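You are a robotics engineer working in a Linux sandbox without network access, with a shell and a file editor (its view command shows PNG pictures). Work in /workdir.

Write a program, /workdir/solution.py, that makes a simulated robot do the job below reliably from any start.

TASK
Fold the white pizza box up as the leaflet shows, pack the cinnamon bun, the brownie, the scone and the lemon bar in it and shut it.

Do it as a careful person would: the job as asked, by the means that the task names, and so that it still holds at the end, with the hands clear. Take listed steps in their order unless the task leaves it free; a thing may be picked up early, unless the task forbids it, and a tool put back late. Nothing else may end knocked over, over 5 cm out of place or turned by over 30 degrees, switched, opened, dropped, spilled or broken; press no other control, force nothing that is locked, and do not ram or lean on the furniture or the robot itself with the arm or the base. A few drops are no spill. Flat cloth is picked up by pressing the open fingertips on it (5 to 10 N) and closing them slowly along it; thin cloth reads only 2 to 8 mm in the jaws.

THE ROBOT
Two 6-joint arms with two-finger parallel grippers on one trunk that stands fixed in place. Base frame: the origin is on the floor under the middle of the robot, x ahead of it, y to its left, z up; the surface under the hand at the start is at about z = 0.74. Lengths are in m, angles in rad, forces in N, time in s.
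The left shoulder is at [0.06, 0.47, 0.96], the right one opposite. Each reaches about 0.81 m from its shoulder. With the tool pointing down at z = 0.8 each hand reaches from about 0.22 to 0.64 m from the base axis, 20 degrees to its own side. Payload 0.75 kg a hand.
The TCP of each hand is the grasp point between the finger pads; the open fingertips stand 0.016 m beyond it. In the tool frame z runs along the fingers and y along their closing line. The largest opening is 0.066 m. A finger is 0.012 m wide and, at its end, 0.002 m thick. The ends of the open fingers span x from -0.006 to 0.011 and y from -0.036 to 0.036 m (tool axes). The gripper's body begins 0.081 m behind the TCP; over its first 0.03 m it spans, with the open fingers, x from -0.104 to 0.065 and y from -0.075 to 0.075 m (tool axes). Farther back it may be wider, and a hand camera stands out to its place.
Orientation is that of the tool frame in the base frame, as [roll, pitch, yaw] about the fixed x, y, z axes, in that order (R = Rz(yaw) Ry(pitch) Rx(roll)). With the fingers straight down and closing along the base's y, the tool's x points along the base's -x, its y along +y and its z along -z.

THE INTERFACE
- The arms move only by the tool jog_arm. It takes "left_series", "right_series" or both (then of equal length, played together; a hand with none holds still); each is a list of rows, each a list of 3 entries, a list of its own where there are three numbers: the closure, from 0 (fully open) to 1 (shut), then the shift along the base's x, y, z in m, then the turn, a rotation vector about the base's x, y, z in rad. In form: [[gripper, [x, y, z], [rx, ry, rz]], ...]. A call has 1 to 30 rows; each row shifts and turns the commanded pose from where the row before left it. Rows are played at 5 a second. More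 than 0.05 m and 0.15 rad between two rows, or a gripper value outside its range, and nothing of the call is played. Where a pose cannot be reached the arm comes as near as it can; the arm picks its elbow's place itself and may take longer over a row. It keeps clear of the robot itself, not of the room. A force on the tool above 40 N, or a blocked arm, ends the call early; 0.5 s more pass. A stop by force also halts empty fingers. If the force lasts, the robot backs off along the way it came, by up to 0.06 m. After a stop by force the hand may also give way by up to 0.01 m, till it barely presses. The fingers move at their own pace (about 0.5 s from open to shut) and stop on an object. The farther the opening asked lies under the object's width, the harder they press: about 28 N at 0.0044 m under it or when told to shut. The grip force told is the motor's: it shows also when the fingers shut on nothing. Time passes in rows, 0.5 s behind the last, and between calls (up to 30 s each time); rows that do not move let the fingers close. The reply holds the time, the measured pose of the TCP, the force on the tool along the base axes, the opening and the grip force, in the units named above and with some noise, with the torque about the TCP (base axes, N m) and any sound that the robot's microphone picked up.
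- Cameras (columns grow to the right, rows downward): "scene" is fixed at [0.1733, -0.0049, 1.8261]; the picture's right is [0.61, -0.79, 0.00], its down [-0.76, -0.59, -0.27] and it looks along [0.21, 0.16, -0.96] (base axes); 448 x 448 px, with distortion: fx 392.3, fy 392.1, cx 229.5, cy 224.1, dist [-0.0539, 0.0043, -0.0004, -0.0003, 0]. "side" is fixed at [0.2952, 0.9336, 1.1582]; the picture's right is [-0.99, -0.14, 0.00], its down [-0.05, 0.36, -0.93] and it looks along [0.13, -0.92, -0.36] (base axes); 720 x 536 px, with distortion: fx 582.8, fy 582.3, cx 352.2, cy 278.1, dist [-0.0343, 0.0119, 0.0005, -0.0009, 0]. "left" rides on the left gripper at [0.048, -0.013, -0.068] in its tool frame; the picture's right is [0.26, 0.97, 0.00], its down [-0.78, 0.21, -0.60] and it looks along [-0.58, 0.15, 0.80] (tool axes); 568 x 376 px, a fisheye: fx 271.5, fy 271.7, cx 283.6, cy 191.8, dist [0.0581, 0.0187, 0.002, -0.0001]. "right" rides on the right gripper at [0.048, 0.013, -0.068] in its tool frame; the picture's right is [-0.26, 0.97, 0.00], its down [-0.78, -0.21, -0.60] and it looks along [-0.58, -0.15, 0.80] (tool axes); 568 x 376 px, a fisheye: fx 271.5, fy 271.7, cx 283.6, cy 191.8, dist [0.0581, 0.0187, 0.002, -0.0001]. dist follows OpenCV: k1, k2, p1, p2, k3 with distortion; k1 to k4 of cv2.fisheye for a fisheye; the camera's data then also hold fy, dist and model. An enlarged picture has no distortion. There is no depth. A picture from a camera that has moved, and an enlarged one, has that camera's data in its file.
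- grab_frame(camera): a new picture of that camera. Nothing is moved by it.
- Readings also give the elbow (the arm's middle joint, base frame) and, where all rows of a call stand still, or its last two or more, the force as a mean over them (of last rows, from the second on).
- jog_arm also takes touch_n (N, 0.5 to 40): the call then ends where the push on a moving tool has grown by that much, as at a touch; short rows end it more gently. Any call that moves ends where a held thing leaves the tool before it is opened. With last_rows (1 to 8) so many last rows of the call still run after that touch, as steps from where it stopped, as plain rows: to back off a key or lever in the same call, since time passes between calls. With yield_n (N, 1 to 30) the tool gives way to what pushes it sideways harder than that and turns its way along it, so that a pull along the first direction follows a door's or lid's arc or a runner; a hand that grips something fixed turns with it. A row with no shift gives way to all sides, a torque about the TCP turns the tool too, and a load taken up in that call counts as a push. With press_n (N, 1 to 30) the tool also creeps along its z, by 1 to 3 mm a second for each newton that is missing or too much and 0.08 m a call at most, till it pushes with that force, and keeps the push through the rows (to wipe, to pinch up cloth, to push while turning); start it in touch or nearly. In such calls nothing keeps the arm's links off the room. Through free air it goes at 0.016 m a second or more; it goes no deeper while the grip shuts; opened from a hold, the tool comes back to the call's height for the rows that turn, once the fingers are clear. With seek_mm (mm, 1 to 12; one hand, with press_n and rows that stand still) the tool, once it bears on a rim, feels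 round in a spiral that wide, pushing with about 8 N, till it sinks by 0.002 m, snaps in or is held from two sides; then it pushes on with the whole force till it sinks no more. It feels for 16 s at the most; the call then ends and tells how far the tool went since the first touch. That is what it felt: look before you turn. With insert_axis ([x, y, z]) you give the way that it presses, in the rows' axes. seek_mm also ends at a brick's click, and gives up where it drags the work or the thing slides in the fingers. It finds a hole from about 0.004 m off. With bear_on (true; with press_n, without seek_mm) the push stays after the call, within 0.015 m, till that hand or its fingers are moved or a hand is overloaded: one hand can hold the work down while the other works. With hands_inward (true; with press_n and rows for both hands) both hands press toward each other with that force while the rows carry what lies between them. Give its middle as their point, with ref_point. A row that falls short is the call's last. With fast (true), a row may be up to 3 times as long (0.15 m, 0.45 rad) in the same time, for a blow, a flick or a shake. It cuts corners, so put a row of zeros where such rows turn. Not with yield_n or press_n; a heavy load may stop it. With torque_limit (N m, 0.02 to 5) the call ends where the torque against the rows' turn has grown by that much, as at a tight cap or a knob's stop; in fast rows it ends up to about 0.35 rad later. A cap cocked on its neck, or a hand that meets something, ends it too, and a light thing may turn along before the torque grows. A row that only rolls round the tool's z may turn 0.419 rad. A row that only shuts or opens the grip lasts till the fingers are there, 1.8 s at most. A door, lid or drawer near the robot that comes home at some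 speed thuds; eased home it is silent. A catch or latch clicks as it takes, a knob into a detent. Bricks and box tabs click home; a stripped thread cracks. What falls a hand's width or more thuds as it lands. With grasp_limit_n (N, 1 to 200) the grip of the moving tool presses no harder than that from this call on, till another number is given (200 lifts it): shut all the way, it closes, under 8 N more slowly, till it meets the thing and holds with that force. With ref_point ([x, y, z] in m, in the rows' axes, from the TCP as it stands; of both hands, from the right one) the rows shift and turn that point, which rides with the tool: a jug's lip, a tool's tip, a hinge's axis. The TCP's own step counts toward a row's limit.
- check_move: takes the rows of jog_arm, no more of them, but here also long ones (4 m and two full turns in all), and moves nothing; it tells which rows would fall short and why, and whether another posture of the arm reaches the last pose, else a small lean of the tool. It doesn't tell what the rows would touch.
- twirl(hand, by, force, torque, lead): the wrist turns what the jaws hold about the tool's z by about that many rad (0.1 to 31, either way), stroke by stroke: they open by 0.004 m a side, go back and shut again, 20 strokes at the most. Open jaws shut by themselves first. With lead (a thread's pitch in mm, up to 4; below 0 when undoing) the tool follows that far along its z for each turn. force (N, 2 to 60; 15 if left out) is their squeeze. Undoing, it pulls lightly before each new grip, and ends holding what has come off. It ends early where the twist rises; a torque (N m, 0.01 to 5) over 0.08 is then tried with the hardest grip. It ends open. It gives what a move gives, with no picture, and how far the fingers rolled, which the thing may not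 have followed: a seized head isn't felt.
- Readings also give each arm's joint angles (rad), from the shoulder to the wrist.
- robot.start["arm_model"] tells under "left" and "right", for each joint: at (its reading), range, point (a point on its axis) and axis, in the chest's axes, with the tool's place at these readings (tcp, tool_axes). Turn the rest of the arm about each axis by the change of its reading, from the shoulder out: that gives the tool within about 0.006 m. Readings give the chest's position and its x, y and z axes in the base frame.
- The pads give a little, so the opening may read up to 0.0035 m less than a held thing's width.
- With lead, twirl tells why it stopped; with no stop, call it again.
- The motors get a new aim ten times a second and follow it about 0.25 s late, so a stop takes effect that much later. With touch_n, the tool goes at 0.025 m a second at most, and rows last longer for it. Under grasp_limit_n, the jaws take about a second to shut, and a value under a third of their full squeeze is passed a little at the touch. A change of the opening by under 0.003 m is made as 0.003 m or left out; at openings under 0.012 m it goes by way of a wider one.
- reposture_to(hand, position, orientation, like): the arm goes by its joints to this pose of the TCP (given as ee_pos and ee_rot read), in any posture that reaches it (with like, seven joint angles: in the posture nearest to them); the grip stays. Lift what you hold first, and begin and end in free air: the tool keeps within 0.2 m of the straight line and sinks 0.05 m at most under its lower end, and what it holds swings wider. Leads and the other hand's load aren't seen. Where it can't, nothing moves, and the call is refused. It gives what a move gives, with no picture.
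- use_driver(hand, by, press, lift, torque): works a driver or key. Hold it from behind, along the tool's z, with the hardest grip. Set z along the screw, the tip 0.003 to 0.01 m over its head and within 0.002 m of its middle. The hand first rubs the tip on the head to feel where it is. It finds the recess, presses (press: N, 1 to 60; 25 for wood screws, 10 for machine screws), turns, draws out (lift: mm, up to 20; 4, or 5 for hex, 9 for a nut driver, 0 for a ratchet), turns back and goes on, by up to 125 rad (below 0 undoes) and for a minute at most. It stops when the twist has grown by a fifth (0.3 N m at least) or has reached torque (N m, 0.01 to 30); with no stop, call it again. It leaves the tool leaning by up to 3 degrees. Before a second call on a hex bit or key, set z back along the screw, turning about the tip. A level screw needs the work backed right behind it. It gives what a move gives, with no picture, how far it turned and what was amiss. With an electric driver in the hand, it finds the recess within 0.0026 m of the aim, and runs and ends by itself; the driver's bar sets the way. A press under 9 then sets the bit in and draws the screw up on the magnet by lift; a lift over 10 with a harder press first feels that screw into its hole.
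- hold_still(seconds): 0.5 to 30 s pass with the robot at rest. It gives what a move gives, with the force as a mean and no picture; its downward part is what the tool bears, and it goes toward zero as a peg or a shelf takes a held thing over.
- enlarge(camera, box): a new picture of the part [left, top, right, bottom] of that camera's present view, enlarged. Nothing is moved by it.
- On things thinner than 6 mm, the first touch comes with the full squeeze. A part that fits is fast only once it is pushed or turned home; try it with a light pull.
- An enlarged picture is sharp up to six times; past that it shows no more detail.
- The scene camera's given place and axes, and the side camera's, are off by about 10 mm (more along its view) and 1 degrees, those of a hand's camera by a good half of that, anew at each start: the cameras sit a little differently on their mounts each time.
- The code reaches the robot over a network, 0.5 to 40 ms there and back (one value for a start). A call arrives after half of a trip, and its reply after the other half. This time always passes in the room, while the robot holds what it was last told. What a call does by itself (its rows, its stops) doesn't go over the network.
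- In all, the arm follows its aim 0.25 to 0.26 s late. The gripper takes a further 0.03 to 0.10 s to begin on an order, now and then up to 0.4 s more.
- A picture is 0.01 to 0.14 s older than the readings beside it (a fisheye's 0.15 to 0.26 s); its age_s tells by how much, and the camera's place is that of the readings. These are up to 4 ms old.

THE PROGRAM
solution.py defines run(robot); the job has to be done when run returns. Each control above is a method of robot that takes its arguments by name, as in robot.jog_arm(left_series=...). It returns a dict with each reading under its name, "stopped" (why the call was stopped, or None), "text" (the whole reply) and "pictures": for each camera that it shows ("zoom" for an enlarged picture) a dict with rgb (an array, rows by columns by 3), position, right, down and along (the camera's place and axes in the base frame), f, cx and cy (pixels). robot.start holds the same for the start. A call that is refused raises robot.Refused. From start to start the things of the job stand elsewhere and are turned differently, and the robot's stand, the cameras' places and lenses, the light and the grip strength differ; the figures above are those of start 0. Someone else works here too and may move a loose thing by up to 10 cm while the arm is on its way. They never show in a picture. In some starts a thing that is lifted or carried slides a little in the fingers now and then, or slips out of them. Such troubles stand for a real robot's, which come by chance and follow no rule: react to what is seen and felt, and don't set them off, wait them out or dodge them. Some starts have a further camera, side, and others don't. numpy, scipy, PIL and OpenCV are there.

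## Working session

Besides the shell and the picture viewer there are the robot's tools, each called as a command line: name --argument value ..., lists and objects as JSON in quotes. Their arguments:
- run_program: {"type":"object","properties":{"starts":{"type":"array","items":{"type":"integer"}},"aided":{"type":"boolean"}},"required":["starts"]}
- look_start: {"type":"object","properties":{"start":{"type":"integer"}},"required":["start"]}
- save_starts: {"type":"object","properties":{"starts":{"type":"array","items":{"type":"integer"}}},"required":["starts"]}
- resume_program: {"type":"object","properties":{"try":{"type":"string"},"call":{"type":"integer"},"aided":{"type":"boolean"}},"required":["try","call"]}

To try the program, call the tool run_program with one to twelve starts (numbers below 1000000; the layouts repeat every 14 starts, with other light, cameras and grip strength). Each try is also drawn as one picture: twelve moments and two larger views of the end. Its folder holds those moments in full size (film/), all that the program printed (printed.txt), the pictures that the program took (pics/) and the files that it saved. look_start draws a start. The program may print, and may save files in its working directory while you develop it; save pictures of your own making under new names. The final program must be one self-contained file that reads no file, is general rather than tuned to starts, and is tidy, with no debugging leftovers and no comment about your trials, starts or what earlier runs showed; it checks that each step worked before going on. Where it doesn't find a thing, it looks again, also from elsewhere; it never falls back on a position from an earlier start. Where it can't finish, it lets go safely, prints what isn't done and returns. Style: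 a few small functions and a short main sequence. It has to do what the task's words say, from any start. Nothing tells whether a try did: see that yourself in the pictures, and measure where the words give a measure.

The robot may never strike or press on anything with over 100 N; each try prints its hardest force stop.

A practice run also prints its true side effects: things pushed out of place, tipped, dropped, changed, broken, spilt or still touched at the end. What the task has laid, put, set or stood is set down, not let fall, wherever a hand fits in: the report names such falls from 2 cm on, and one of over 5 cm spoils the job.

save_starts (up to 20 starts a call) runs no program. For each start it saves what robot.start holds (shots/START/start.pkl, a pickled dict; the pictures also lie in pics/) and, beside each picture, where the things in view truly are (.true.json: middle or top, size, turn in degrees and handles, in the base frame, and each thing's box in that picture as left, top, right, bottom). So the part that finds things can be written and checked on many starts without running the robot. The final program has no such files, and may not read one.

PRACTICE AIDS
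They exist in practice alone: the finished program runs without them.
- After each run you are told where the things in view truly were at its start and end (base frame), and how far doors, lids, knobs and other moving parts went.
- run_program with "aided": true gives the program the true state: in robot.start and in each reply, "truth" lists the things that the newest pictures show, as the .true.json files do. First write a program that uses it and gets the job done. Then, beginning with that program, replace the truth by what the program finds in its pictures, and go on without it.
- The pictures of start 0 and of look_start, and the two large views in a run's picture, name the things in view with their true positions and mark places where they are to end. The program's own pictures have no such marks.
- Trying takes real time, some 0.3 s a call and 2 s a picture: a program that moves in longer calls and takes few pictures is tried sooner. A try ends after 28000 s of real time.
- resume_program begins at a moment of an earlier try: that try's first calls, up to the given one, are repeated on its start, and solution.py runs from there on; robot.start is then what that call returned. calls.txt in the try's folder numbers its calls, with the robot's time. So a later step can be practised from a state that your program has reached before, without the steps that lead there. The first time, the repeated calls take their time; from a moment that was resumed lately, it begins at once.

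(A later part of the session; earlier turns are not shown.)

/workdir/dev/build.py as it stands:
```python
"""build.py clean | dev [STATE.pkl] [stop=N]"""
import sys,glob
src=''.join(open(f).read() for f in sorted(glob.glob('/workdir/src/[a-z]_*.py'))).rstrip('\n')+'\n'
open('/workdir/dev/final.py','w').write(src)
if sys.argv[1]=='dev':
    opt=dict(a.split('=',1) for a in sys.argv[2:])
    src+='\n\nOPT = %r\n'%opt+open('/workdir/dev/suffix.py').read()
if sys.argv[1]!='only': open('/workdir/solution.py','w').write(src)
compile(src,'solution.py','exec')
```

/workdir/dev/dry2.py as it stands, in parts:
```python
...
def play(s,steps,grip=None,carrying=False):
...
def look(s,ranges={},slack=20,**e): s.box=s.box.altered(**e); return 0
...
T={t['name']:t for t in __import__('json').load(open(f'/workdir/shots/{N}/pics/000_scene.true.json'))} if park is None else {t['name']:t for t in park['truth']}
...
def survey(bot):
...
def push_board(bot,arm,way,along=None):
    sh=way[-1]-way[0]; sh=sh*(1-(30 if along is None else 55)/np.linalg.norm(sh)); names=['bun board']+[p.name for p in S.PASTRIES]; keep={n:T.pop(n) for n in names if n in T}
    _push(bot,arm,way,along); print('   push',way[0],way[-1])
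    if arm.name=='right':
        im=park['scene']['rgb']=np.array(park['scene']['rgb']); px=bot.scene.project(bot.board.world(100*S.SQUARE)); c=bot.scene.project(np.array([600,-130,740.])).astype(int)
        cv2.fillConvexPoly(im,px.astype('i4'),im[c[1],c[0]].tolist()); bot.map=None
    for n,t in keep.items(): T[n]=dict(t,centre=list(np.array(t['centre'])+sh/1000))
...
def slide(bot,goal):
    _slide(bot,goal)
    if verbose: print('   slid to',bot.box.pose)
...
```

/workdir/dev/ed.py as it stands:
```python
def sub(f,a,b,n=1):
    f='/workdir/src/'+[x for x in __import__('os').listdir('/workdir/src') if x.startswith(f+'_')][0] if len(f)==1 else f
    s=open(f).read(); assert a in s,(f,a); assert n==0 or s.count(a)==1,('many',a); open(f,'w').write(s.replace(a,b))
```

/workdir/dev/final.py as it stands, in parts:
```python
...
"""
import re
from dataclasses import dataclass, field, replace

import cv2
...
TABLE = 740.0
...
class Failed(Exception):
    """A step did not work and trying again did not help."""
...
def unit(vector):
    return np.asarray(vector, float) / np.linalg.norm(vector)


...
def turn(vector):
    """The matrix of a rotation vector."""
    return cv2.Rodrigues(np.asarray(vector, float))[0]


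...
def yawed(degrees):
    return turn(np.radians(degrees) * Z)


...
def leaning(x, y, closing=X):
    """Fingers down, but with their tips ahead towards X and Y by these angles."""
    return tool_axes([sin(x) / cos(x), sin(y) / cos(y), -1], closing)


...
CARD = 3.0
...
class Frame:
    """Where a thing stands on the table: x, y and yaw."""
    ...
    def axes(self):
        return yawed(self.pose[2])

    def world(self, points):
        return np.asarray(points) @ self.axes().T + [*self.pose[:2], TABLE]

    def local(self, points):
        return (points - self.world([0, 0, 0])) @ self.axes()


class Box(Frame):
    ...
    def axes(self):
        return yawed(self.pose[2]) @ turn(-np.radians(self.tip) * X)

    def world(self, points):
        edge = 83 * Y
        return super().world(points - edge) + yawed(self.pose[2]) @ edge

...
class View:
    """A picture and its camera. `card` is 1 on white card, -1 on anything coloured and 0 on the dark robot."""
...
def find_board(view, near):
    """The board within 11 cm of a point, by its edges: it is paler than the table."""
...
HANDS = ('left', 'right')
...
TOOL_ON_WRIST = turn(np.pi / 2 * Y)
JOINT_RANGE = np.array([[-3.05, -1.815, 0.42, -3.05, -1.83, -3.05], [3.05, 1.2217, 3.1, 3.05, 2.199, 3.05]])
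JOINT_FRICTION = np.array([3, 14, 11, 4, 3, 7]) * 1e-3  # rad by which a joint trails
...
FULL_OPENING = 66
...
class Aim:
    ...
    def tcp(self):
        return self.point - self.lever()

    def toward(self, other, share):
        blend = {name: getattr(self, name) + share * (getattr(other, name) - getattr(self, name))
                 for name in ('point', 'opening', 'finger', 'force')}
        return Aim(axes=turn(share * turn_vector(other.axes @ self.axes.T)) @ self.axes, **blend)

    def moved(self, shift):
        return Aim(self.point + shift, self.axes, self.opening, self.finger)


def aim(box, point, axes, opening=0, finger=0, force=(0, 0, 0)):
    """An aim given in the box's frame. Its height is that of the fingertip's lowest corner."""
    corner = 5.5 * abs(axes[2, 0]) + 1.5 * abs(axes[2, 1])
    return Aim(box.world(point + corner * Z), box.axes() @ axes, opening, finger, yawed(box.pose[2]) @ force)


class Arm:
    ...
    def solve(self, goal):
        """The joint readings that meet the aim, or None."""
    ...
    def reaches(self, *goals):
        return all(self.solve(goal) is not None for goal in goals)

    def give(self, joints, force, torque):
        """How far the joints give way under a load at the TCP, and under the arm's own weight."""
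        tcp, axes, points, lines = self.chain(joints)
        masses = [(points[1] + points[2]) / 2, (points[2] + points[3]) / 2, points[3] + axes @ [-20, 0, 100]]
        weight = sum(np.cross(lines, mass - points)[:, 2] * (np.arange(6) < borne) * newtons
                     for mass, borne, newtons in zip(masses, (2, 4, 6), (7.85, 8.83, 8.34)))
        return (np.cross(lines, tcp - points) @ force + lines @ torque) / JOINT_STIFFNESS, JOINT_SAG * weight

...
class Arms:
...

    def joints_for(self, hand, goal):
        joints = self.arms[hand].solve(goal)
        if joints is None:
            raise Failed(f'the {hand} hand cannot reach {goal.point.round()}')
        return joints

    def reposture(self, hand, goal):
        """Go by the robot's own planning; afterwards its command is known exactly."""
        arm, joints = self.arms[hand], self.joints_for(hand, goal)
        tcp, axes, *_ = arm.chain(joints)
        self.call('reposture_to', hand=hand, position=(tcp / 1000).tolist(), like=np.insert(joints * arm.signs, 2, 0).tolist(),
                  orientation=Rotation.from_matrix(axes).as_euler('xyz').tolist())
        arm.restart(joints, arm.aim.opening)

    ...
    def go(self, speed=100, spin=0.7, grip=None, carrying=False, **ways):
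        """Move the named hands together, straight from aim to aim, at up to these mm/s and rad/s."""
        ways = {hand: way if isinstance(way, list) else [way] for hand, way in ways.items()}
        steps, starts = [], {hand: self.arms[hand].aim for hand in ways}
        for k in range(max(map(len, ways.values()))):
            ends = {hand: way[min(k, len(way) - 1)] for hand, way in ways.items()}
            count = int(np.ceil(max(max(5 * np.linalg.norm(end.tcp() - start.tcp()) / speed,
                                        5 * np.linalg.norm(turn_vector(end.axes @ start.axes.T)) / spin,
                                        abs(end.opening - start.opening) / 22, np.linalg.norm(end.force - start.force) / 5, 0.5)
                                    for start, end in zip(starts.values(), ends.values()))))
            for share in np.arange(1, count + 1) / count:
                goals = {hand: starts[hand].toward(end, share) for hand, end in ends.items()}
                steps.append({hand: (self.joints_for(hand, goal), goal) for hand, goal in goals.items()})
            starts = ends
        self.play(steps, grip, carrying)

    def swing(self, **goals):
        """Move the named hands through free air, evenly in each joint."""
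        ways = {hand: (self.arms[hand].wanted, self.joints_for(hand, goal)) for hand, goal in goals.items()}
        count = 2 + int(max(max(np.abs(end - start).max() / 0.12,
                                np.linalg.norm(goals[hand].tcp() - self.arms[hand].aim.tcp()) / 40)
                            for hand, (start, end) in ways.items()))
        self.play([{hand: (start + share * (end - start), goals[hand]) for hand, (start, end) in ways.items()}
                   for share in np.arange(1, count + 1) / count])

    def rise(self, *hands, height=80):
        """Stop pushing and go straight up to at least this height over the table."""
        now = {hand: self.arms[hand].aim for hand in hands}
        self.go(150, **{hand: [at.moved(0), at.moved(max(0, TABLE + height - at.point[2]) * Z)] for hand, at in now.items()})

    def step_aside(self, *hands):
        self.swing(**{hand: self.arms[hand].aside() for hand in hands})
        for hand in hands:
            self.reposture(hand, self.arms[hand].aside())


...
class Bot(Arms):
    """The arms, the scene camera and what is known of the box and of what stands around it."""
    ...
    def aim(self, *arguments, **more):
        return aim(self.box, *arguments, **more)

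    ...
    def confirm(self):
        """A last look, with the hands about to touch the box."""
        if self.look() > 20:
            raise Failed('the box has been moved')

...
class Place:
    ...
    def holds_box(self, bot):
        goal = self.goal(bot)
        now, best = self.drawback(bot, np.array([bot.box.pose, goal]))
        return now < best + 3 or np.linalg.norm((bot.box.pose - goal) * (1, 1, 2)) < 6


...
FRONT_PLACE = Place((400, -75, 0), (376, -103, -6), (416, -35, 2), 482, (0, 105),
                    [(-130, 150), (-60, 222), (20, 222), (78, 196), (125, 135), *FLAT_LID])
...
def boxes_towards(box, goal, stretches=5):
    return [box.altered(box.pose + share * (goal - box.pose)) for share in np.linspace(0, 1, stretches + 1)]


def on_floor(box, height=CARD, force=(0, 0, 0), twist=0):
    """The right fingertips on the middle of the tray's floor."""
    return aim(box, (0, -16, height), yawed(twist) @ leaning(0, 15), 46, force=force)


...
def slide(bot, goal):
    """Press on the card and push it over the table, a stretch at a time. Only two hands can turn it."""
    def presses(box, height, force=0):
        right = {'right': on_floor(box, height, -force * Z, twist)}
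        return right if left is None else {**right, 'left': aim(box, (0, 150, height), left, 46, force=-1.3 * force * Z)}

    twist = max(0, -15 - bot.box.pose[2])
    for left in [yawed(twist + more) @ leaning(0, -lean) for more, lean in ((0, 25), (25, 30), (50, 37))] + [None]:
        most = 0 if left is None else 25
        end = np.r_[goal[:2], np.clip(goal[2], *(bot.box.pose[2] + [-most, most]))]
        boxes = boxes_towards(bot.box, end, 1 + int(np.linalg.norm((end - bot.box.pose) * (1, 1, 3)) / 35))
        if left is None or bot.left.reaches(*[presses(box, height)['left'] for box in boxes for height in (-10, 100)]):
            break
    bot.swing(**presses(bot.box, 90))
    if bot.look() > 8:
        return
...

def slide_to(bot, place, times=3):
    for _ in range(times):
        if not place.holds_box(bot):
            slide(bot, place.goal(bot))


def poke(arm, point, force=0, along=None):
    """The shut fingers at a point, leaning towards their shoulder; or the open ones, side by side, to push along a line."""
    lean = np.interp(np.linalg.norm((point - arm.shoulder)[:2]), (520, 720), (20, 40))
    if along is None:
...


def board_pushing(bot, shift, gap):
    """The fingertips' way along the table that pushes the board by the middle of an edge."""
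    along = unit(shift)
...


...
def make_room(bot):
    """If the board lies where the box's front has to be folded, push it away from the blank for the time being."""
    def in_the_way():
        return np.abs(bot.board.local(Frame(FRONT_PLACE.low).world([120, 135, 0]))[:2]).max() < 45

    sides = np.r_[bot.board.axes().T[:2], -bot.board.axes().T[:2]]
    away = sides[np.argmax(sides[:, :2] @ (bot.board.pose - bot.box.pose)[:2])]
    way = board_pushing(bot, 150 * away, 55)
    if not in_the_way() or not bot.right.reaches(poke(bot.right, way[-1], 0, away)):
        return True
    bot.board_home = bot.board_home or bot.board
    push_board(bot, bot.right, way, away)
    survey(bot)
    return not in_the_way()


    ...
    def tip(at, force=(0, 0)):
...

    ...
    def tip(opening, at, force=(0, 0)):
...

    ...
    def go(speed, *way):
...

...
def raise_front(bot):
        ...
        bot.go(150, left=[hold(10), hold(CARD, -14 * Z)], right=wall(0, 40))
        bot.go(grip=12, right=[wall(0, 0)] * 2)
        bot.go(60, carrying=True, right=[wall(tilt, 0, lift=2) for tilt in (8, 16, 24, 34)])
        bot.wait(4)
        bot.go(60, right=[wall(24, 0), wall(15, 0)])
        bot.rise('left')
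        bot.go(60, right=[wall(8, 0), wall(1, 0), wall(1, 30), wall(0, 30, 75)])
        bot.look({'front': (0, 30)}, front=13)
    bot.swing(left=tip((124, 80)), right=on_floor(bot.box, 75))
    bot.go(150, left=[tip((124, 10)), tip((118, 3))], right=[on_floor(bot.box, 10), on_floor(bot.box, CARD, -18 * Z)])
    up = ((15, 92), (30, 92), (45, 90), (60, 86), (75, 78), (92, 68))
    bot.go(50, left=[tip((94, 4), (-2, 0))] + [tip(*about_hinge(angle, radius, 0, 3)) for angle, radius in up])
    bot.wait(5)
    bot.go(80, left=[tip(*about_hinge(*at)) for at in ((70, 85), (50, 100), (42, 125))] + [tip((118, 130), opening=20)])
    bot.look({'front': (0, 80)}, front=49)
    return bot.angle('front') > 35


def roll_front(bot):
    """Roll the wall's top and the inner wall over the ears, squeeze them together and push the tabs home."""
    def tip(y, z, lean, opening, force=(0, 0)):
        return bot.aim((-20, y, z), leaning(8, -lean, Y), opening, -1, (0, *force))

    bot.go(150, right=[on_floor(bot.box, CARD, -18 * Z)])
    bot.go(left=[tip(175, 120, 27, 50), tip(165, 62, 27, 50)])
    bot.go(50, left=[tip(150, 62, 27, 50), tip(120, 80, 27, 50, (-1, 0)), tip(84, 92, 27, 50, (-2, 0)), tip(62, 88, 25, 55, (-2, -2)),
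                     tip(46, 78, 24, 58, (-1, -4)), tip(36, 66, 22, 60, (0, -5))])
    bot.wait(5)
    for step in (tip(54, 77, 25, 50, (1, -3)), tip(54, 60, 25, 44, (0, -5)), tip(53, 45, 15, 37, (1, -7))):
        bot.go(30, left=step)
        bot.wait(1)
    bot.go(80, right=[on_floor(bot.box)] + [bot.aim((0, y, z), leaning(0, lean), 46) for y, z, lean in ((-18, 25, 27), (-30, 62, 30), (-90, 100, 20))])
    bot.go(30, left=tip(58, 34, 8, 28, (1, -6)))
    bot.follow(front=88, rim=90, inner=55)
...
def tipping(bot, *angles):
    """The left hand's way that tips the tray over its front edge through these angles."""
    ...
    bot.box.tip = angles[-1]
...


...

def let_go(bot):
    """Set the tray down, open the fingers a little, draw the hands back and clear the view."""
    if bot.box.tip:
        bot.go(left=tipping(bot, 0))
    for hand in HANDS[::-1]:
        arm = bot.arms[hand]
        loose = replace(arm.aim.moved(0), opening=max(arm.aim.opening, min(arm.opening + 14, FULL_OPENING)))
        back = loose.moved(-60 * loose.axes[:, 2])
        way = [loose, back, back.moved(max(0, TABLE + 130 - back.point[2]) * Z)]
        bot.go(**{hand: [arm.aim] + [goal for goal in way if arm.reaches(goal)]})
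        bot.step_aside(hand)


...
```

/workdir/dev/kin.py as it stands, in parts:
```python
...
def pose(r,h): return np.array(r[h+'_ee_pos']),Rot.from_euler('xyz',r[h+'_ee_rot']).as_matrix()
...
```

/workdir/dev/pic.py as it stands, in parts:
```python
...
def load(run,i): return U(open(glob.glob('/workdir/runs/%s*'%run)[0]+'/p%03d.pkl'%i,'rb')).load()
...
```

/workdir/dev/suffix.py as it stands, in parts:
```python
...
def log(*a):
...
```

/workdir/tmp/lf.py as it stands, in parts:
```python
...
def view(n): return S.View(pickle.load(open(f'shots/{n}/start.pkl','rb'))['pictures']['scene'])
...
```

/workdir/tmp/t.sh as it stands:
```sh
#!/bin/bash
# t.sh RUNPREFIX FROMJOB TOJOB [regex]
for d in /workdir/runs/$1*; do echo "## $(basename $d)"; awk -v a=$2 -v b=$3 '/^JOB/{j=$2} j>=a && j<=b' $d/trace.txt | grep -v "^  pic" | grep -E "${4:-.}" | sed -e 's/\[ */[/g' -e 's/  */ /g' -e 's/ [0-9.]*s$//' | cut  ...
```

```bash
cd /workdir && cat > tmp/mr.py <<'EOF'
import sys,pickle; sys.path.append('/workdir/dev')
import numpy as np, final as S
np.set_printoptions(linewidth=200,suppress=True,precision=2)
class U(pickle.Unpickler):
    def persistent_load(s,n): return getattr(S,n)
st=U(open('/workdir/runs/069_start66/job01.state','rb')).load()[0]
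bot=S.Bot.__new__(S.Bot); vars(bot).update(st)
d=U(open('/workdir/runs/069_start66/p004.pkl','rb')).load()
v=S.View(d['p']); v.eye,v.axes=d['scene']
bot.board=S.find_board(v,np.array([508.,15,750])); print(bot.board.pose,bot.box.pose)
print(bot.board.local(S.Frame(S.FRONT_PLACE.low).world([120,135,0])))
sides=np.r_[bot.board.axes().T[:2],-bot.board.axes().T[:2]]
away=sides[np.argmax(sides[:,:2]@(bot.board.pose-bot.box.pose)[:2])]
way=S.board_pushing(bot,150*away,55); print(away,way)
for p in way:
    g=S.poke(bot.right,p,0,away); 
    S_=S.JOINT_RANGE.copy(); S.JOINT_RANGE[0]=-9; S.JOINT_RANGE[1]=9
    print(np.linalg.norm((p-bot.right.shoulder)[:2]),bot.right.solve(g)); S.JOINT_RANGE[:]=S_
EOF
python3 tmp/mr.py; grep -n "pic" runs/069_start66/trace.txt | head -8
```

```text
[508.   15.   55.5] [ 374.85 -250.97  -65.61]
[3.89 0.91 0.  ]
[0.57 0.82 0.  ] [[ 427.   -102.85  740.  ]
 [ 450.23  -69.06  740.  ]
 [ 473.45  -35.27  740.  ]
 [ 496.67   -1.48  740.  ]
 [ 519.89   32.31  740.  ]
 [ 543.12   66.1   740.  ]]
519.1251853373474 [ 0.76  0.68  1.66  0.16  0.46 -0.34]
559.4899070516852 [ 0.77  0.76  1.52  0.18  0.46 -0.35]
599.9407921902558 [ 0.78  0.84  1.37  0.2   0.45 -0.35]
640.4615149835623 [ 0.79  0.94  1.19  0.21  0.46 -0.34]
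681.0396098731763 [ 0.8   1.06  0.98  0.21  0.49 -0.33]
721.6653990994555 [ 0.81  1.23  0.66  0.19  0.57 -0.29]
4:  pic 1 call 3 scene find_blank:739
5:  pic 2 call 4 scene find_blank:741
12:  pic 3 call 8 scene look:711
14:  pic 4 call 9 scene survey:830
16:  pic 5 call 10 scene find_pastries:813
22:  pic 6 call 12 scene look:711
37:  pic 7 call 26 scene look:711
39:  pic 8 call 27 scene look:710
```

```bash
cd /workdir && tmp/t.sh 069_start54 1 11 'JOB|L[0-9]|!!' | cut -c1-130 | head -90
```

```text
## 069_start54
JOB 1 slide the blank into reach call 4
 L3 [353.2 -157.7 -26.4] moved [0.3 0.3 -0. ] mis 0.01 err [21.2 3.3 0.6]
 L6 [352.5 -158.3 -26.3] moved [-0.7 -0.5 0.1] mis 0.01 err [20.5 2.7 0.7]
 L7 [381.4 -146.5 -13.2] moved [-18.6 -2.5 -11.8] mis 0.01 err [21.4 3.5 0.8]
 L8 [381.1 -146.5 -13.2] moved [-0.3 -0. 0. ] mis 0.03 err [21.1 3.5 0.8]
 L9 [390.6 -145.6 -3.8] moved [-9.4 -1.6 -8.8] mis 0.03 err [20.6 3.4 0.2]
 L10 [390.7 -146. -3.9] moved [0.1 -0.5 -0.1] mis 0.06 err [20.7 3. 0.1]
 L11 [397.8 -143.9 0.1] moved [-2.2 0.1 -4.9] mis 0.03 err [20.8 4.1 1.1]
JOB 2 calibrate the arms call 40
 L12 [397.8 -143.8 0.1] moved [-0.1 0.1 0. ] mis 0.01 err [20.8 4.2 1.1]
 L13 [389.1 -125.6 1.3] moved [-8.6 18.3 1.2] mis 0.35 err [12.1 22.4 2.3]
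 L14 [379. -119.8 -0. ] moved [-18.8 24. -0.1] mis 0.36 err [2. 28.2 1. ]
 L15 [378.2 -115.3 -0.2] moved [-19.5 28.5 -0.3] mis 0.42 err [1.2 32.7 0.8]
 L16 [374.1 -128.1 0. ] moved [-23.6 15.7 -0.1] mis 0.39 err [-2.9 19.9 1. ]
 L17 [372.9 -95.2 1. ] moved [-24.8 48.6 0.9] mis 0.39 err [-4.1 52.8 2. ]
 L18 [454.7 -213.7 34.1] moved [56.9 -69.8 34. ] mis 0.51 err [77.7 -65.7 35.1]
 L19 [384.6 -151.9 0. ] moved [-13.2 -8. -0.1] mis 0.13 err [7.6 -3.9 1. ]
 L20 [371.7 -143.3 -1.4] moved [-26.1 0.6 -1.5] mis 0.27 err [-5.3 4.7 -0.4]
 L21 [379.4 -153.5 -1.1] moved [-18.3 -9.6 -1.2] mis 0.12 err [2.4 -5.5 -0.1]
 L22 [382.5 -152.2 0. ] moved [-15.2 -8.3 -0.1] mis 0.16 err [5.5 -4.2 1. ]
 L23 [379.5 -133.8 -2.8] moved [-18.2 10. -2.9] mis 0.09 err [2.5 14.2 -1.8]
 L24 [374.8 -139.6 -2.1] moved [-22.9 4.2 -2.2] mis 0.12 err [-2.2 8.4 -1.1]
 L25 [376.6 -131. -1.8] moved [-21.2 12.9 -1.9] mis 0.08 err [-0.4 17. -0.8]
 L26 [383.3 -143.1 -2.3] moved [-14.4 0.7 -2.4] mis 0.12 err [6.3 4.9 -1.3]
 L27 [378.7 -133.5 -1.7] moved [-19. 10.3 -1.8] mis 0.15 err [1.7 14.5 -0.7]
 L28 [382.5 -150. -2.6] moved [-15.3 -6.2 -2.7] mis 0.09 err [5.5 -2. -1.6]
 L29 [375.7 -161.1 -3.3] moved [-22. -17.3 -3.4] mis 0.10 err [-1.3 -13.1 -2.3]
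 L30 [386.7 -150.3 -2.4] moved [-11. -6.4 -2.5] mis 0.12 err [9.7 -2.3 -1.4]
 L31 [388.3 -147.4 -2.3] moved [-9.4 -3.6 -2.4] mis 0.08 err [11.3 0.6 -1.3]
 L32 [394.3 -140.5 -2.7] moved [-3.5 3.3 -2.8] mis 0.22 err [17.3 7.5 -1.7]
 L33 [398.1 -143.9 0. ] moved [0.3 -0. -0.1] mis 0.01 err [21.1 4.1 1. ]
JOB 3 place the blank call 110
 L34 [377.2 -146.7 -0.4] moved [-0.3 -0.1 0. ] mis 0.01 err [0.2 1.3 0.6]
 L37 [377.1 -146.7 -0.4] moved [-0.1 0. 0. ] mis 0.01 err [0.1 1.3 0.6]
 L38 [394.3 -146.3 1.2] moved [-5.7 -2.3 -1.8] mis 0.02 err [0.3 0.7 0.2]
JOB 4 fold the near side wall call 124
 L39 [394. -146.2 1.3] moved [-0.3 0.2 0.1] mis 0.02 err [-0. 0.8 0.3]
 L40 [394.4 -145.9 1.5] moved [0.5 0.2 0.2] mis 0.02 err [-0.6 1.1 0.5]
 L41 [396.8 -147.8 1.1] moved [2.4 -1.9 -0.4] mis 0.03 err [0.8 1.2 0.1] NS=78/90 NFE=-28/? NBE=-20/-30
JOB 5 fold the far side wall call 141
 L42 [396.4 -147.9 1.1] moved [-0.4 -0.1 0. ] mis 0.06 err [0.4 1.1 0.1] NS=78/90 NBE=-20/-30
 L43 [384.4 -144.8 3.4] moved [8.4 -0.8 -1.6] mis 0.05 err [0.4 1.2 0.4] NS=78/90 NBE=-20/-30
 L44 [384.4 -145.4 3.6] moved [0. -0.6 0.2] mis 0.10 err [0.4 0.6 0.6] NS=78/90 NBE=-20/-30
 L45 [381.8 -145.2 3.3] moved [-2.6 0.2 -0.3] mis 0.08 err [0.8 -0.2 0.3] NS=78/90 NBE=-20/-30
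 L46 [382. -146.8 2.9] moved [0.2 -1.6 -0.4] mis 0.02 err [1. 1.2 -0.1] NS=78/90 NBE=-20/-30 FS=89/? FFE=-23/? FBE=-23/-23
JOB 6 fold the far back ear call 168
 L47 [381.7 -147. 2.9] moved [-0.3 -0.2 -0. ] mis 0.03 err [0.7 1. -0.1] NS=78/90
 L48 [382.7 -147.9 2.9] moved [1.1 -1. 0. ] mis 0.02 err [0.7 1.1 -0.1] NS=78/90 NBE=-20/-30 FS=86/? FBE=92/92
JOB 7 fold the near back ear call 184
 L49 [382.5 -147.9 2.9] moved [-0.2 -0. 0. ] mis 0.03 err [0.5 1.1 -0.1] NS=78/90 NBE=-20/-30
 L50 [385.3 -151.5 2.6] moved [2.8 -3.5 -0.3] mis 0.01 err [0.3 0.5 -0.4] NS=85/87 NBE=91/91
JOB 8 fold the far front ear call 200
 L51 [385.5 -151.7 2.6] moved [0.1 -0.2 0. ] mis 0.02 err [0.5 0.3 -0.4]
 L52 [388.5 -109.2 4.3] moved [12.5 -6.2 2.3] mis 0.02 err [0.5 0.8 0.3]
 L53 [388.8 -109.4 4.2] moved [0.3 -0.2 -0.1] mis 0.01 err [0.8 0.6 0.2]
 L54 [384.3 -106.8 3.6] moved [8.3 -3.8 1.6] mis 0.01 err [0.3 0.2 -0.4]
 L55 [384.5 -106.9 3.6] moved [0.2 -0.1 -0. ] mis 0.01 err [0.5 0.1 -0.4]
 L56 [384. -106. 3.3] moved [8. -3. 1.3] mis 0.02 err [-0. 1. 0.3]
 L57 [384. -105.9 3.3] moved [0. 0.1 -0. ] mis 0.01 err [-0. 1.1 0.3]
 L58 [386.4 -105.1 3.3] moved [2.4 0.8 0. ] mis 0.01 err [0.4 0.9 0.3] FS=86/? FFE=92/?
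JOB 9 fold the near front ear call 239
 L59 [386.4 -104.9 3.3] moved [-0. 0.2 0. ] mis 0.01 err [0.4 1.1 0.3]
 L60 [383.3 -103.6 2.8] moved [7.3 -0.6 0.8] mis 0.03 err [0.3 1.4 -0.2]
 L61 [383.3 -103.5 2.8] moved [-0. 0.1 0. ] mis 0.01 err [0.3 1.5 -0.2]
 L62 [383.5 -104.7 2.9] moved [7.5 -1.7 0.9] mis 0.02 err [0.5 0.3 -0.1]
 L63 [383.5 -104.6 2.9] moved [0.1 0.1 -0. ] mis 0.02 err [0.5 0.4 -0.1]
 L64 [383.7 -105.2 2.7] moved [7.7 -2.2 0.7] mis 0.02 err [0.7 0.8 -0.3]
 L65 [384. -105.2 2.6] moved [0.3 -0.1 -0.1] mis 0.01 err [1. 0.8 -0.4]
 L66 [385.7 -103.7 2.7] moved [1.7 1.5 0.1] mis 0.01 err [0.7 0.3 -0.3] NS=88/89 NFE=92/?
JOB 10 raise the front wall call 276
 L67 [385.7 -103.7 2.8] moved [-0. -0. 0.1] mis 0.01 err [0.7 0.3 -0.2]
 L68 [386. -103.2 2.7] moved [10. -0.2 0.7] mis 0.01 err [1. 0.8 -0.3]
 L69 [386.1 -103.3 2.7] moved [0.1 -0.1 -0. ] mis 0.01 err [1.1 0.7 -0.3]
 L70 [383.9 -103.9 2.4] moved [7.9 -0.9 0.4] mis 0.01 err [0.9 0.1 -0.6]
 L71 [384. -103.8 2.4] moved [0.1 0.1 -0. ] mis 0.01 err [1. 0.2 -0.6]
 L72 [384. -104.5 2.4] moved [8. -1.5 0.4] mis 0.01 err [1. 0.5 -0.6]
 L73 [384. -104.5 2.4] moved [0.1 0. -0. ] mis 0.01 err [1. 0.5 -0.6]
 L74 [385.8 -105.3 0.2] moved [1.8 -0.8 -2.2] mis 0.01 err [0.8 0.7 0.2] front=9/12
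 L75 [385.5 -104.9 0.6] moved [-0.3 0.4 0.4] mis 0.01 err [0.5 1.1 -0.4] front=52/50
JOB 11 roll the front wall over call 314
 L76 [388. -103.6 0.4] moved [2.5 1.3 -0.2] mis 0.09 err [2. 1.4 -0.6] rim=90/72
 !! Failed('the left hand cannot reach [368. -38. 751.]')
 L77 [407.4 -123.4 10.4] moved [19.4 -19.9 10. ] mis 0.51 err [228.4 -558.4 79.4] rim=90/85 inner=55/60 back=0/8
 L79 [518.2 26.2 -49.5] moved [-19.8 19.8 -10. ] mis 0.49 err [339.2 -408.8 19.5] rim=90/85 inner=55/60 back=0/8
 !! Failed('stopped in row 16 (right hand): the force on the tool passed its limit at 62 N (the readings are from after the stop);
 L80 [407.4 -123.4 10.4] moved [19.4 -19.9 10. ] mis 0.51 err [230.4 -566.4 79.4] rim=90/78 inner=55/49
 L82 [518.2 26.2 -49.5] moved [-19.8 19.8 -10. ] mis 0.49 err [342.2 -416.8 19.5] rim=90/78 inner=55/49
 !! Failed('stopped in row 16 (right hand): the force on the tool passed its limit at 48 N (the readings are from after the stop);
 L83 [407.4 -123.4 10.4] moved [19.4 -19.9 10. ] mis 0.51 err [119.4 -387.4 110.4]
```

```bash
cd /workdir && python3 -c "
import pickle
s=pickle.load(open('shots/0/start.pkl','rb'))
m=s['arm_model']['right']
print(m.keys() if isinstance(m,dict) else type(m))
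for j in m['joints']: print(j['range'],j['axis'])
"; cat runs/06[3-9]*/trace.txt | grep ">>" | sed -e 's/[0-9.]\+/N/g' | sort | uniq -c | sort -rn | head -20
python3 - <<'EOF'
import pickle,glob,numpy as np
np.set_printoptions(precision=2,suppress=True)
for h in ('left','right'):
    Q=[]
    for f in glob.glob('/workdir/runs/06[7-9]*/log.pkl'):
        with open(f,'rb') as i:
            while True:
                try: d=pickle.load(i)
                except EOFError: break
                Q.append(d[h]['q'])
    Q=np.array(Q); print(h,Q.min(0),Q.max(0))
EOF
```

```text
dict_keys(['at', 'range', 'point', 'axis', 'slides', 'tcp', 'tool_axes'])
     24   >> heard: click, click
     20   >> stopped in row N (left hand): the held thing left the tool; the commanded pose is now the measured one
      3   >> stopped in row N (right hand): the force on the tool passed its limit at N N (the readings are from after the stop); the commanded pose is now the measured one
      2   >> heard: thud
      1   >> stopped in row N (left hand): the force on the tool passed its limit at N N (the readings are from after the stop); the commanded pose is now the measured one
left [-1.13 -0.7   0.54 -1.48  0.04 -2.18] [0.02 1.2  2.78 0.74 1.72 2.05]
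right [-0.45 -0.71  0.44 -1.92  0.33 -3.02] [1.28 1.16 2.51 1.67 1.88 3.03]Traceback (most recent call last):
  File "<string>", line 6, in <module>
    for j in m['joints']: print(j['range'],j['axis'])
             ~^^^^^^^^^^
KeyError: 'joints'
```

```bash
cd /workdir && python3 -c "
import pickle
s=pickle.load(open('shots/0/start.pkl','rb'))
for h in ('left','right'):
  m=s['arm_model'][h]
  print(m['range'])
"; grep -l "held thing left" runs/06[7-9]*/trace.txt | wc -l; grep -B1 -h "held thing left" runs/06[7-9]*/trace.txt | grep "^c" | awk '{print $3}' | sort | uniq -c
```

```text
[[-3.05433, 3.05433], [-1.81514, 1.22173], [0.0, 0.0], [0.03491, 3.10669], [-3.05433, 3.05433], [-1.8326, 2.19911], [-3.05433, 3.05433]]
[[-3.05433, 3.05433], [-1.81514, 1.22173], [0.0, 0.0], [0.03491, 3.10669], [-3.05433, 3.05433], [-1.8326, 2.19911], [-3.05433, 3.05433]]
7
      1 let_go:1538
      2 roll_front:1092
      3 roll_front:1095
      1 roll_front:1184
      1 roll_front:1185
      1 roll_front:1187
      1 roll_front:1188
      1 start_far_side:1054
```

```bash
cd /workdir && cat > tmp/e70.py <<'EOF'
import sys; sys.path.append('/workdir/dev')
from ed import sub
sub('a', "import re\nfrom dataclasses", "import re\nfrom contextlib import suppress\nfrom dataclasses")
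sub('d', "[3.05, 1.2217, 3.1,", "[3.05, 1.2, 3.1,")
sub('d', '''    def give(self, joints, force, torque):''', '''    def meet(self, goal):
        """The joint readings for the aim, and the aim itself. If need be, the hand leans a little towards its shoulder."""
        axis = unit(np.cross(goal.axes[:, 2], goal.point - self.shoulder))
        for lean in np.radians(np.arange(0, 10, 0.25)):
            leant = replace(goal, axes=turn(lean * axis) @ goal.axes)
            joints = self.solve(leant)
            if joints is not None:
                return joints, leant
        raise Failed(f'the {self.name} hand cannot reach {goal.point.round()}')

    def give(self, joints, force, torque):''')
sub('d', '''    def joints_for(self, hand, goal):
        joints = self.arms[hand].solve(goal)
        if joints is None:
            raise Failed(f'the {hand} hand cannot reach {goal.point.round()}')
        return joints

''', '')
sub('d', '''        arm, joints = self.arms[hand], self.joints_for(hand, goal)
''', '''        arm = self.arms[hand]
        joints, _ = arm.meet(goal)
''')
sub('d', '''                goals = {hand: starts[hand].toward(end, share) for hand, end in ends.items()}
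                steps.append({hand: (self.joints_for(hand, goal), goal) for hand, goal in goals.items()})
''', '''                steps.append({hand: self.arms[hand].meet(starts[hand].toward(end, share)) for hand, end in ends.items()})
''')
sub('d', '''        ways = {hand: (self.arms[hand].wanted, self.joints_for(hand, goal)) for hand, goal in goals.items()}
        count = 2 + int(max(max(np.abs(end - start).max() / 0.12,
                                np.linalg.norm(goals[hand].tcp() - self.arms[hand].aim.tcp()) / 40)
                            for hand, (start, end) in ways.items()))
        self.play([{hand: (start + share * (end - start), goals[hand]) for hand, (start, end) in ways.items()}
                   for share in np.arange(1, count + 1) / count])
''', '''        ways = {hand: (self.arms[hand].wanted, *self.arms[hand].meet(goal)) for hand, goal in goals.items()}
        count = 2 + int(max(max(np.abs(end - start).max() / 0.12, np.linalg.norm(goal.tcp() - self.arms[hand].aim.tcp()) / 40)
                            for hand, (start, end, goal) in ways.items()))
        self.play([{hand: (start + share * (end - start), goal) for hand, (start, end, goal) in ways.items()}
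                   for share in np.arange(1, count + 1) / count])
''')
sub('f', '''def on_floor(box, height=CARD, force=(0, 0, 0), twist=0):
    """The right fingertips on the middle of the tray's floor."""
    return aim(box, (0, -16, height), yawed(twist) @ leaning(0, 15), 46, force=force)
''', '''def on_floor(box, height=CARD, force=(0, 0, 0)):
    """The right fingertips on the middle of the tray's floor."""
    return aim(box, (0, -16, height), leaning(0, 15), 46, force=force)
''')
sub('f', '''    def presses(box, height, force=0):
        right = {'right': on_floor(box, height, -force * Z, twist)}
        return right if left is None else {**right, 'left': aim(box, (0, 150, height), left, 46, force=-1.3 * force * Z)}

    twist = max(0, -15 - bot.box.pose[2])
    for left in [yawed(twist + more) @ leaning(0, -lean) for more, lean in ((0, 25), (25, 30), (50, 37))] + [None]:
        most = 0 if left is None else 25
        end = np.r_[goal[:2], np.clip(goal[2], *(bot.box.pose[2] + [-most, most]))]
        boxes = boxes_towards(bot.box, end, 1 + int(np.linalg.norm((end - bot.box.pose) * (1, 1, 3)) / 35))
        if left is None or bot.left.reaches(*[presses(box, height)['left'] for box in boxes for height in (-10, 100)]):
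            break
''', '''    def presses(box, height, force=0):
        hands = {'right': (-66, 15, 1), 'left': (100, -lean, 1.3)} if lean else {'right': (-66, 15, 1)}
        return {hand: aim(box, (0, 50, height) + twist @ Y * along, twist @ leaning(0, tilt), 46, force=-share * force * Z)
                for hand, (along, tilt, share) in hands.items()}

    twist = yawed(max(0, -15 - bot.box.pose[2]))
    for lean in (25, 31, 37, 0):
        most = 25 if lean else 0
        end = np.r_[goal[:2], np.clip(goal[2], *(bot.box.pose[2] + [-most, most]))]
        boxes = boxes_towards(bot.box, end, 1 + int(np.linalg.norm((end - bot.box.pose) * (1, 1, 3)) / 35))
        if not lean or bot.left.reaches(*[presses(box, CARD)['left'] for box in boxes]):
            break
''')
sub('f', '''def slide_to(bot, place, times=3):
    for _ in range(times):
        if not place.holds_box(bot):
            slide(bot, place.goal(bot))
''', '''def slide_to(bot, place, times=3):
    """A slide falls a little short, so each further one aims beyond the goal by what is still missing."""
    beyond, most = np.zeros(3), np.array([10, 10, 5])
    for _ in range(times):
        if not place.holds_box(bot):
            goal = place.goal(bot)
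            slide(bot, goal + beyond)
            beyond = np.clip(beyond + goal - bot.box.pose, -most, most)
''')
sub('f', '''    sides = np.r_[bot.board.axes().T[:2], -bot.board.axes().T[:2]]
    away = sides[np.argmax(sides[:, :2] @ (bot.board.pose - bot.box.pose)[:2])]
    way = board_pushing(bot, 150 * away, 55)
    if not in_the_way() or not bot.right.reaches(poke(bot.right, way[-1], 0, away)):
        return True
    bot.board_home = bot.board_home or bot.board
    push_board(bot, bot.right, way, away)
    survey(bot)
    return not in_the_way()
''', '''    if in_the_way():
        sides = np.r_[bot.board.axes().T[:2], -bot.board.axes().T[:2]]
        away = sides[np.argmax(sides[:, :2] @ (bot.board.pose - bot.box.pose)[:2])]
        bot.board_home = bot.board_home or bot.board
        push_board(bot, bot.right, board_pushing(bot, 150 * away, 55), away)
        survey(bot)
    return not in_the_way()
''')
sub('f', '''    bot.swing(left=tip((124, 80)), right=on_floor(bot.box, 75))
''', '''    bot.swing(left=tip((124, 80)), right=on_floor(bot.box, 75))
    bot.confirm()
''')
sub('f', '''    bot.look({'front': (0, 80)}, front=49)
    return''', '''    bot.rise('right', height=75)
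    bot.look({'front': (0, 80)}, front=49)
    return''')
sub('f', '''    bot.go(150, right=[on_floor(bot.box, CARD, -18 * Z)])
    bot.go(left=[tip(175, 120, 27, 50), tip(165, 62, 27, 50)])
''', '''    bot.swing(left=tip(175, 120, 27, 50), right=on_floor(bot.box, 75))
    bot.look({'front': (20, 95), 'rim': (0, 100), 'inner': (0, 100)})
    bot.go(150, right=[on_floor(bot.box, 75), on_floor(bot.box, 10), on_floor(bot.box, CARD, -18 * Z)])
    bot.go(left=[tip(175, 120, 27, 50), tip(165, 62, 27, 50)])
''')
sub('g', '''def let_go(bot):
    """Set the tray down, open the fingers a little, draw the hands back and clear the view."""
    if bot.box.tip:
        bot.go(left=tipping(bot, 0))
    for hand in HANDS[::-1]:
        arm = bot.arms[hand]
        loose = replace(arm.aim.moved(0), opening=max(arm.aim.opening, min(arm.opening + 14, FULL_OPENING)))
        back = loose.moved(-60 * loose.axes[:, 2])
        way = [loose, back, back.moved(max(0, TABLE + 130 - back.point[2]) * Z)]
        bot.go(**{hand: [arm.aim] + [goal for goal in way if arm.reaches(goal)]})
        bot.step_aside(hand)
''', '''def withdraw(bot, arm):
    """Set the tray down, open the fingers a little, draw the hand back and take it out of the view."""
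    if arm is bot.left and bot.box.tip:
        bot.go(left=tipping(bot, 0))
    loose = replace(arm.aim.moved(0), opening=max(arm.aim.opening, min(arm.opening + 14, FULL_OPENING)))
    bot.go(**{arm.name: [loose, loose, loose.moved(-60 * loose.axes[:, 2])]})
    bot.rise(arm.name, height=130)
    bot.step_aside(arm.name)


def let_go(bot):
    for arm in (bot.right, bot.left):
        for _ in range(3):
            with suppress(Failed, bot.robot.Refused):
                withdraw(bot, arm)
                break
''')
EOF
python3 tmp/e70.py && python3 dev/build.py only && (python3 dev/dry2.py 10 v > tmp/d10.txt 2>&1 & python3 dev/dry2.py 8 > tmp/d8.txt 2>&1; wait; cut -c1-260 tmp/d10.txt; cut -c1-260 tmp/d8.txt)
```

```text
find the blank             True [ 370. -252.  -65.] 0s
   place [428. -80.  -4.] [41.6]   place [416. -47.  -6.] [61.1]   place [ 369. -102.  -13.] [81.4]   place [366. -36.   1.] [61.2]   place [366. -84.   6.] [53.6]
   push [ 421.3 -101.8  740. ] [535.9  68.2 740. ]
   place [400. -96.  -4.] [1.8]   place [392. -87.  -1.] [0.7]   place [389. -38. -13.] [2.3]   place [390.   4.  -1.] [0.3]   place [398. -24.  -4.] [2.1]
   slid to [400. -96. -65.]
   slid to [400. -96. -40.]
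   slid to [400. -96. -15.]
   slid to [400. -96.   1.]
   slid to [400. -96.  -4.]
slide the blank into reach True [400. -96.  -4.] 92s 7:card/leaflet(-10) l el0.88 p0.51 r0.8..1.4 r el0.72 p0.45 r-0.3..2.5
   left 324/117 206/61 150/49 267/82 289/83 240/94 149/56 242/102 144/49 144/21
   right 158/25 148/23 205/58 160/51 142/63 161/24 146/48 264/104 252/104 212/54
calibrate the arms         True [400. -96.  -4.] 74s l el1.21 p0.74 r-1.7..2.0 r el1.16 p0.48 r-3.0..2.7
   slid to [400. -96.  -4.]
place the blank            True [400. -96.  -4.] 9s l el1.45 p0.68 r1.2..1.4 r el1.64 p0.64 r1.7..2.2
fold the near side wall    True [400. -96.  -4.] 32s 2:rail/platform:1087 l el1.13 p0.69 r1.2..1.4 r el1.65 p0.50 r1.7..2.8
fold the far side wall     True [400. -96.  -4.] 44s l el1.08 p0.51 r1.1..1.9 r el0.95 p0.93 r0.6..2.1
fold the far back ear      True [400. -96.  -4.] 34s l el1.22 p0.64 r1.3..1.4 r el1.37 p0.74 r1.7..2.2
fold the near back ear     True [400. -96.  -4.] 34s l el1.22 p0.64 r1.3..1.4 r el1.83 p0.43 r1.7..2.4
   slid to [392. -87.  -1.]
fold the far front ear     True [392. -87.  -1.] 41s l el0.84 p0.60 r1.0..1.4 r el1.62 p0.64 r1.7..2.2
fold the near front ear    True [392. -87.  -1.] 33s l el1.45 p0.37 r1.0..1.4 r el1.63 p0.65 r1.7..2.2
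raise the front wall       True [392. -87.  -1.] 38s 12:f-/fish:1172 l el1.26 p0.56 r-0.7..1.4 r el1.63 p0.50 r1.7..2.7
roll the front wall over   True [392. -87.  -1.] 44s 13:f-/fish:1189 l el0.71 p0.44 r-1.1..1.4 r el1.63 p0.56 r1.6..2.2
raise the back wall        True [389. -38. -13.] 38s l el0.98 p0.57 r-1.1..1.3 r el1.73 p0.68 r-1.3..1.7
turn the far wing in       True [389. -38. -13.] 20s l el1.42 p0.73 r-0.7..-0.7 r el1.45 p0.65 r1.7..2.8
turn the near wing in      True [389. -38. -13.] 34s l el1.49 p0.54 r-0.6..-0.5 r el1.80 p0.67 r-0.8..1.7
turn the flap in           True [389. -38. -13.] 22s 0:swr1323:f+/flap l el1.31 p0.61 r-0.8..-0.6 r el2.04 p0.47 r0.3..1.7
   JUMP right [ 0.6  0.4  2.1 -0.8  0.3 -0.2] [ 0.6  0.5  2.2 -1.4  0.3  0.4]
crease the far wing        True [405. -70.  -2.] 35s l el1.08 p0.88 r-1.1..-0.8 r el1.56 p0.32 r-1.1..1.7
crease the near wing       True [405. -70.  -2.] 31s r el1.58 p0.61 r-1.2..1.7
stand the lid up           True [389. -38. -13.] 29s l el1.08 p0.64 r-1.1..-0.6 r el1.81 p0.56 r-1.4..1.7
   hold cinnamon bun lean 25 54
pack the cinnamon bun      True [390.   4.  -1.] 30s 6:l:f+/bun b:1446 l el0.77 p0.70 r-1.1..1.4
   hold lemon bar lean 25 56
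pack the lemon bar         True [390.   4.  -1.] 21s l el0.73 p0.84 r-1.2..1.4
   hold brownie lean 15 48
pack the brownie           True [390.   4.  -1.] 19s 7:l:f+/bun b:1446 l el1.20 p0.76 r-0.2..1.4
   hold scone lean 15 49
pack the scone             True [390.   4.  -1.] 19s l el1.17 p0.80 r0.0..1.4
shut the lid               True [398. -24.  -4.] 66s l el1.33 p0.66 r-2.1..1.4 r el1.28 p0.65 r-0.9..1.7
   push [651.1 238.9 740. ] [550.5  89.7 740. ]
put the board back         True [ 388.2 -163.7   -4. ] 42s l el1.22 p0.42 r1.4..1.6
total 892.0
   place [ 400. -124.    6.] [4.6]   place [ 376. -103.    2.] [6.4]   place [393. -58. -12.] [1.]   place [386.  20.   0.] [0.1]   place [390. -16.   1.] [1.1]
slide the blank into reach True [ 400. -124.    6.] 24s 14:l:f+/brown:917 8:card/leaflet(-10) 0:card/bun b(-10)
   left 326/119 208/61 151/49 268/83 290/83 243/95 150/56 241/102 144/49 144/21
   right 157/25 148/23 206/59 161/52 142/63 160/24 147/48 264/104 252/104 212/53
fold the near side wall    True [ 400. -124.    6.] 32s 6:rail/platform:1087
fold the far front ear     True [ 376. -103.    2.] 41s 6:l:f+/brown:1124 11:l:f+/bun b:1124
fold the near front ear    True [ 376. -103.    2.] 33s 4:rail/platform:1124
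raise the front wall       True [ 376. -103.    2.] 38s 12:f-/fish:1172
roll the front wall over   True [ 376. -103.    2.] 44s 13:f-/fish:1189
turn the flap in           True [393. -58. -12.] 22s 0:swr1323:f+/flap
   JUMP right [ 0.6  0.4  2.1 -0.8  0.3 -0.2] [ 0.6  0.4  2.2 -1.5  0.3  0.4]
   hold cinnamon bun lean 35 54
pack the cinnamon bun      True [386.  20.   0.] 29s 13:l:fish/brown:1446 5:l:f+/bun b:1446 3:card/bun b(-10)
   hold lemon bar lean 35 56
pack the lemon bar         True [386.  20.   0.] 22s 9:l:fish/scone:1446 10:card/bun b(-10)
   hold brownie lean 15 48
pack the brownie           True [386.  20.   0.] 19s 7:l:f+/bun b:1446
   hold scone lean 15 49
shut the lid               True [390. -16.   1.] 67s 9:card/bun b(-10)
total 768.0
```

```bash
cd /workdir && python3 dev/build.py dev
```

```text
(no output)
```

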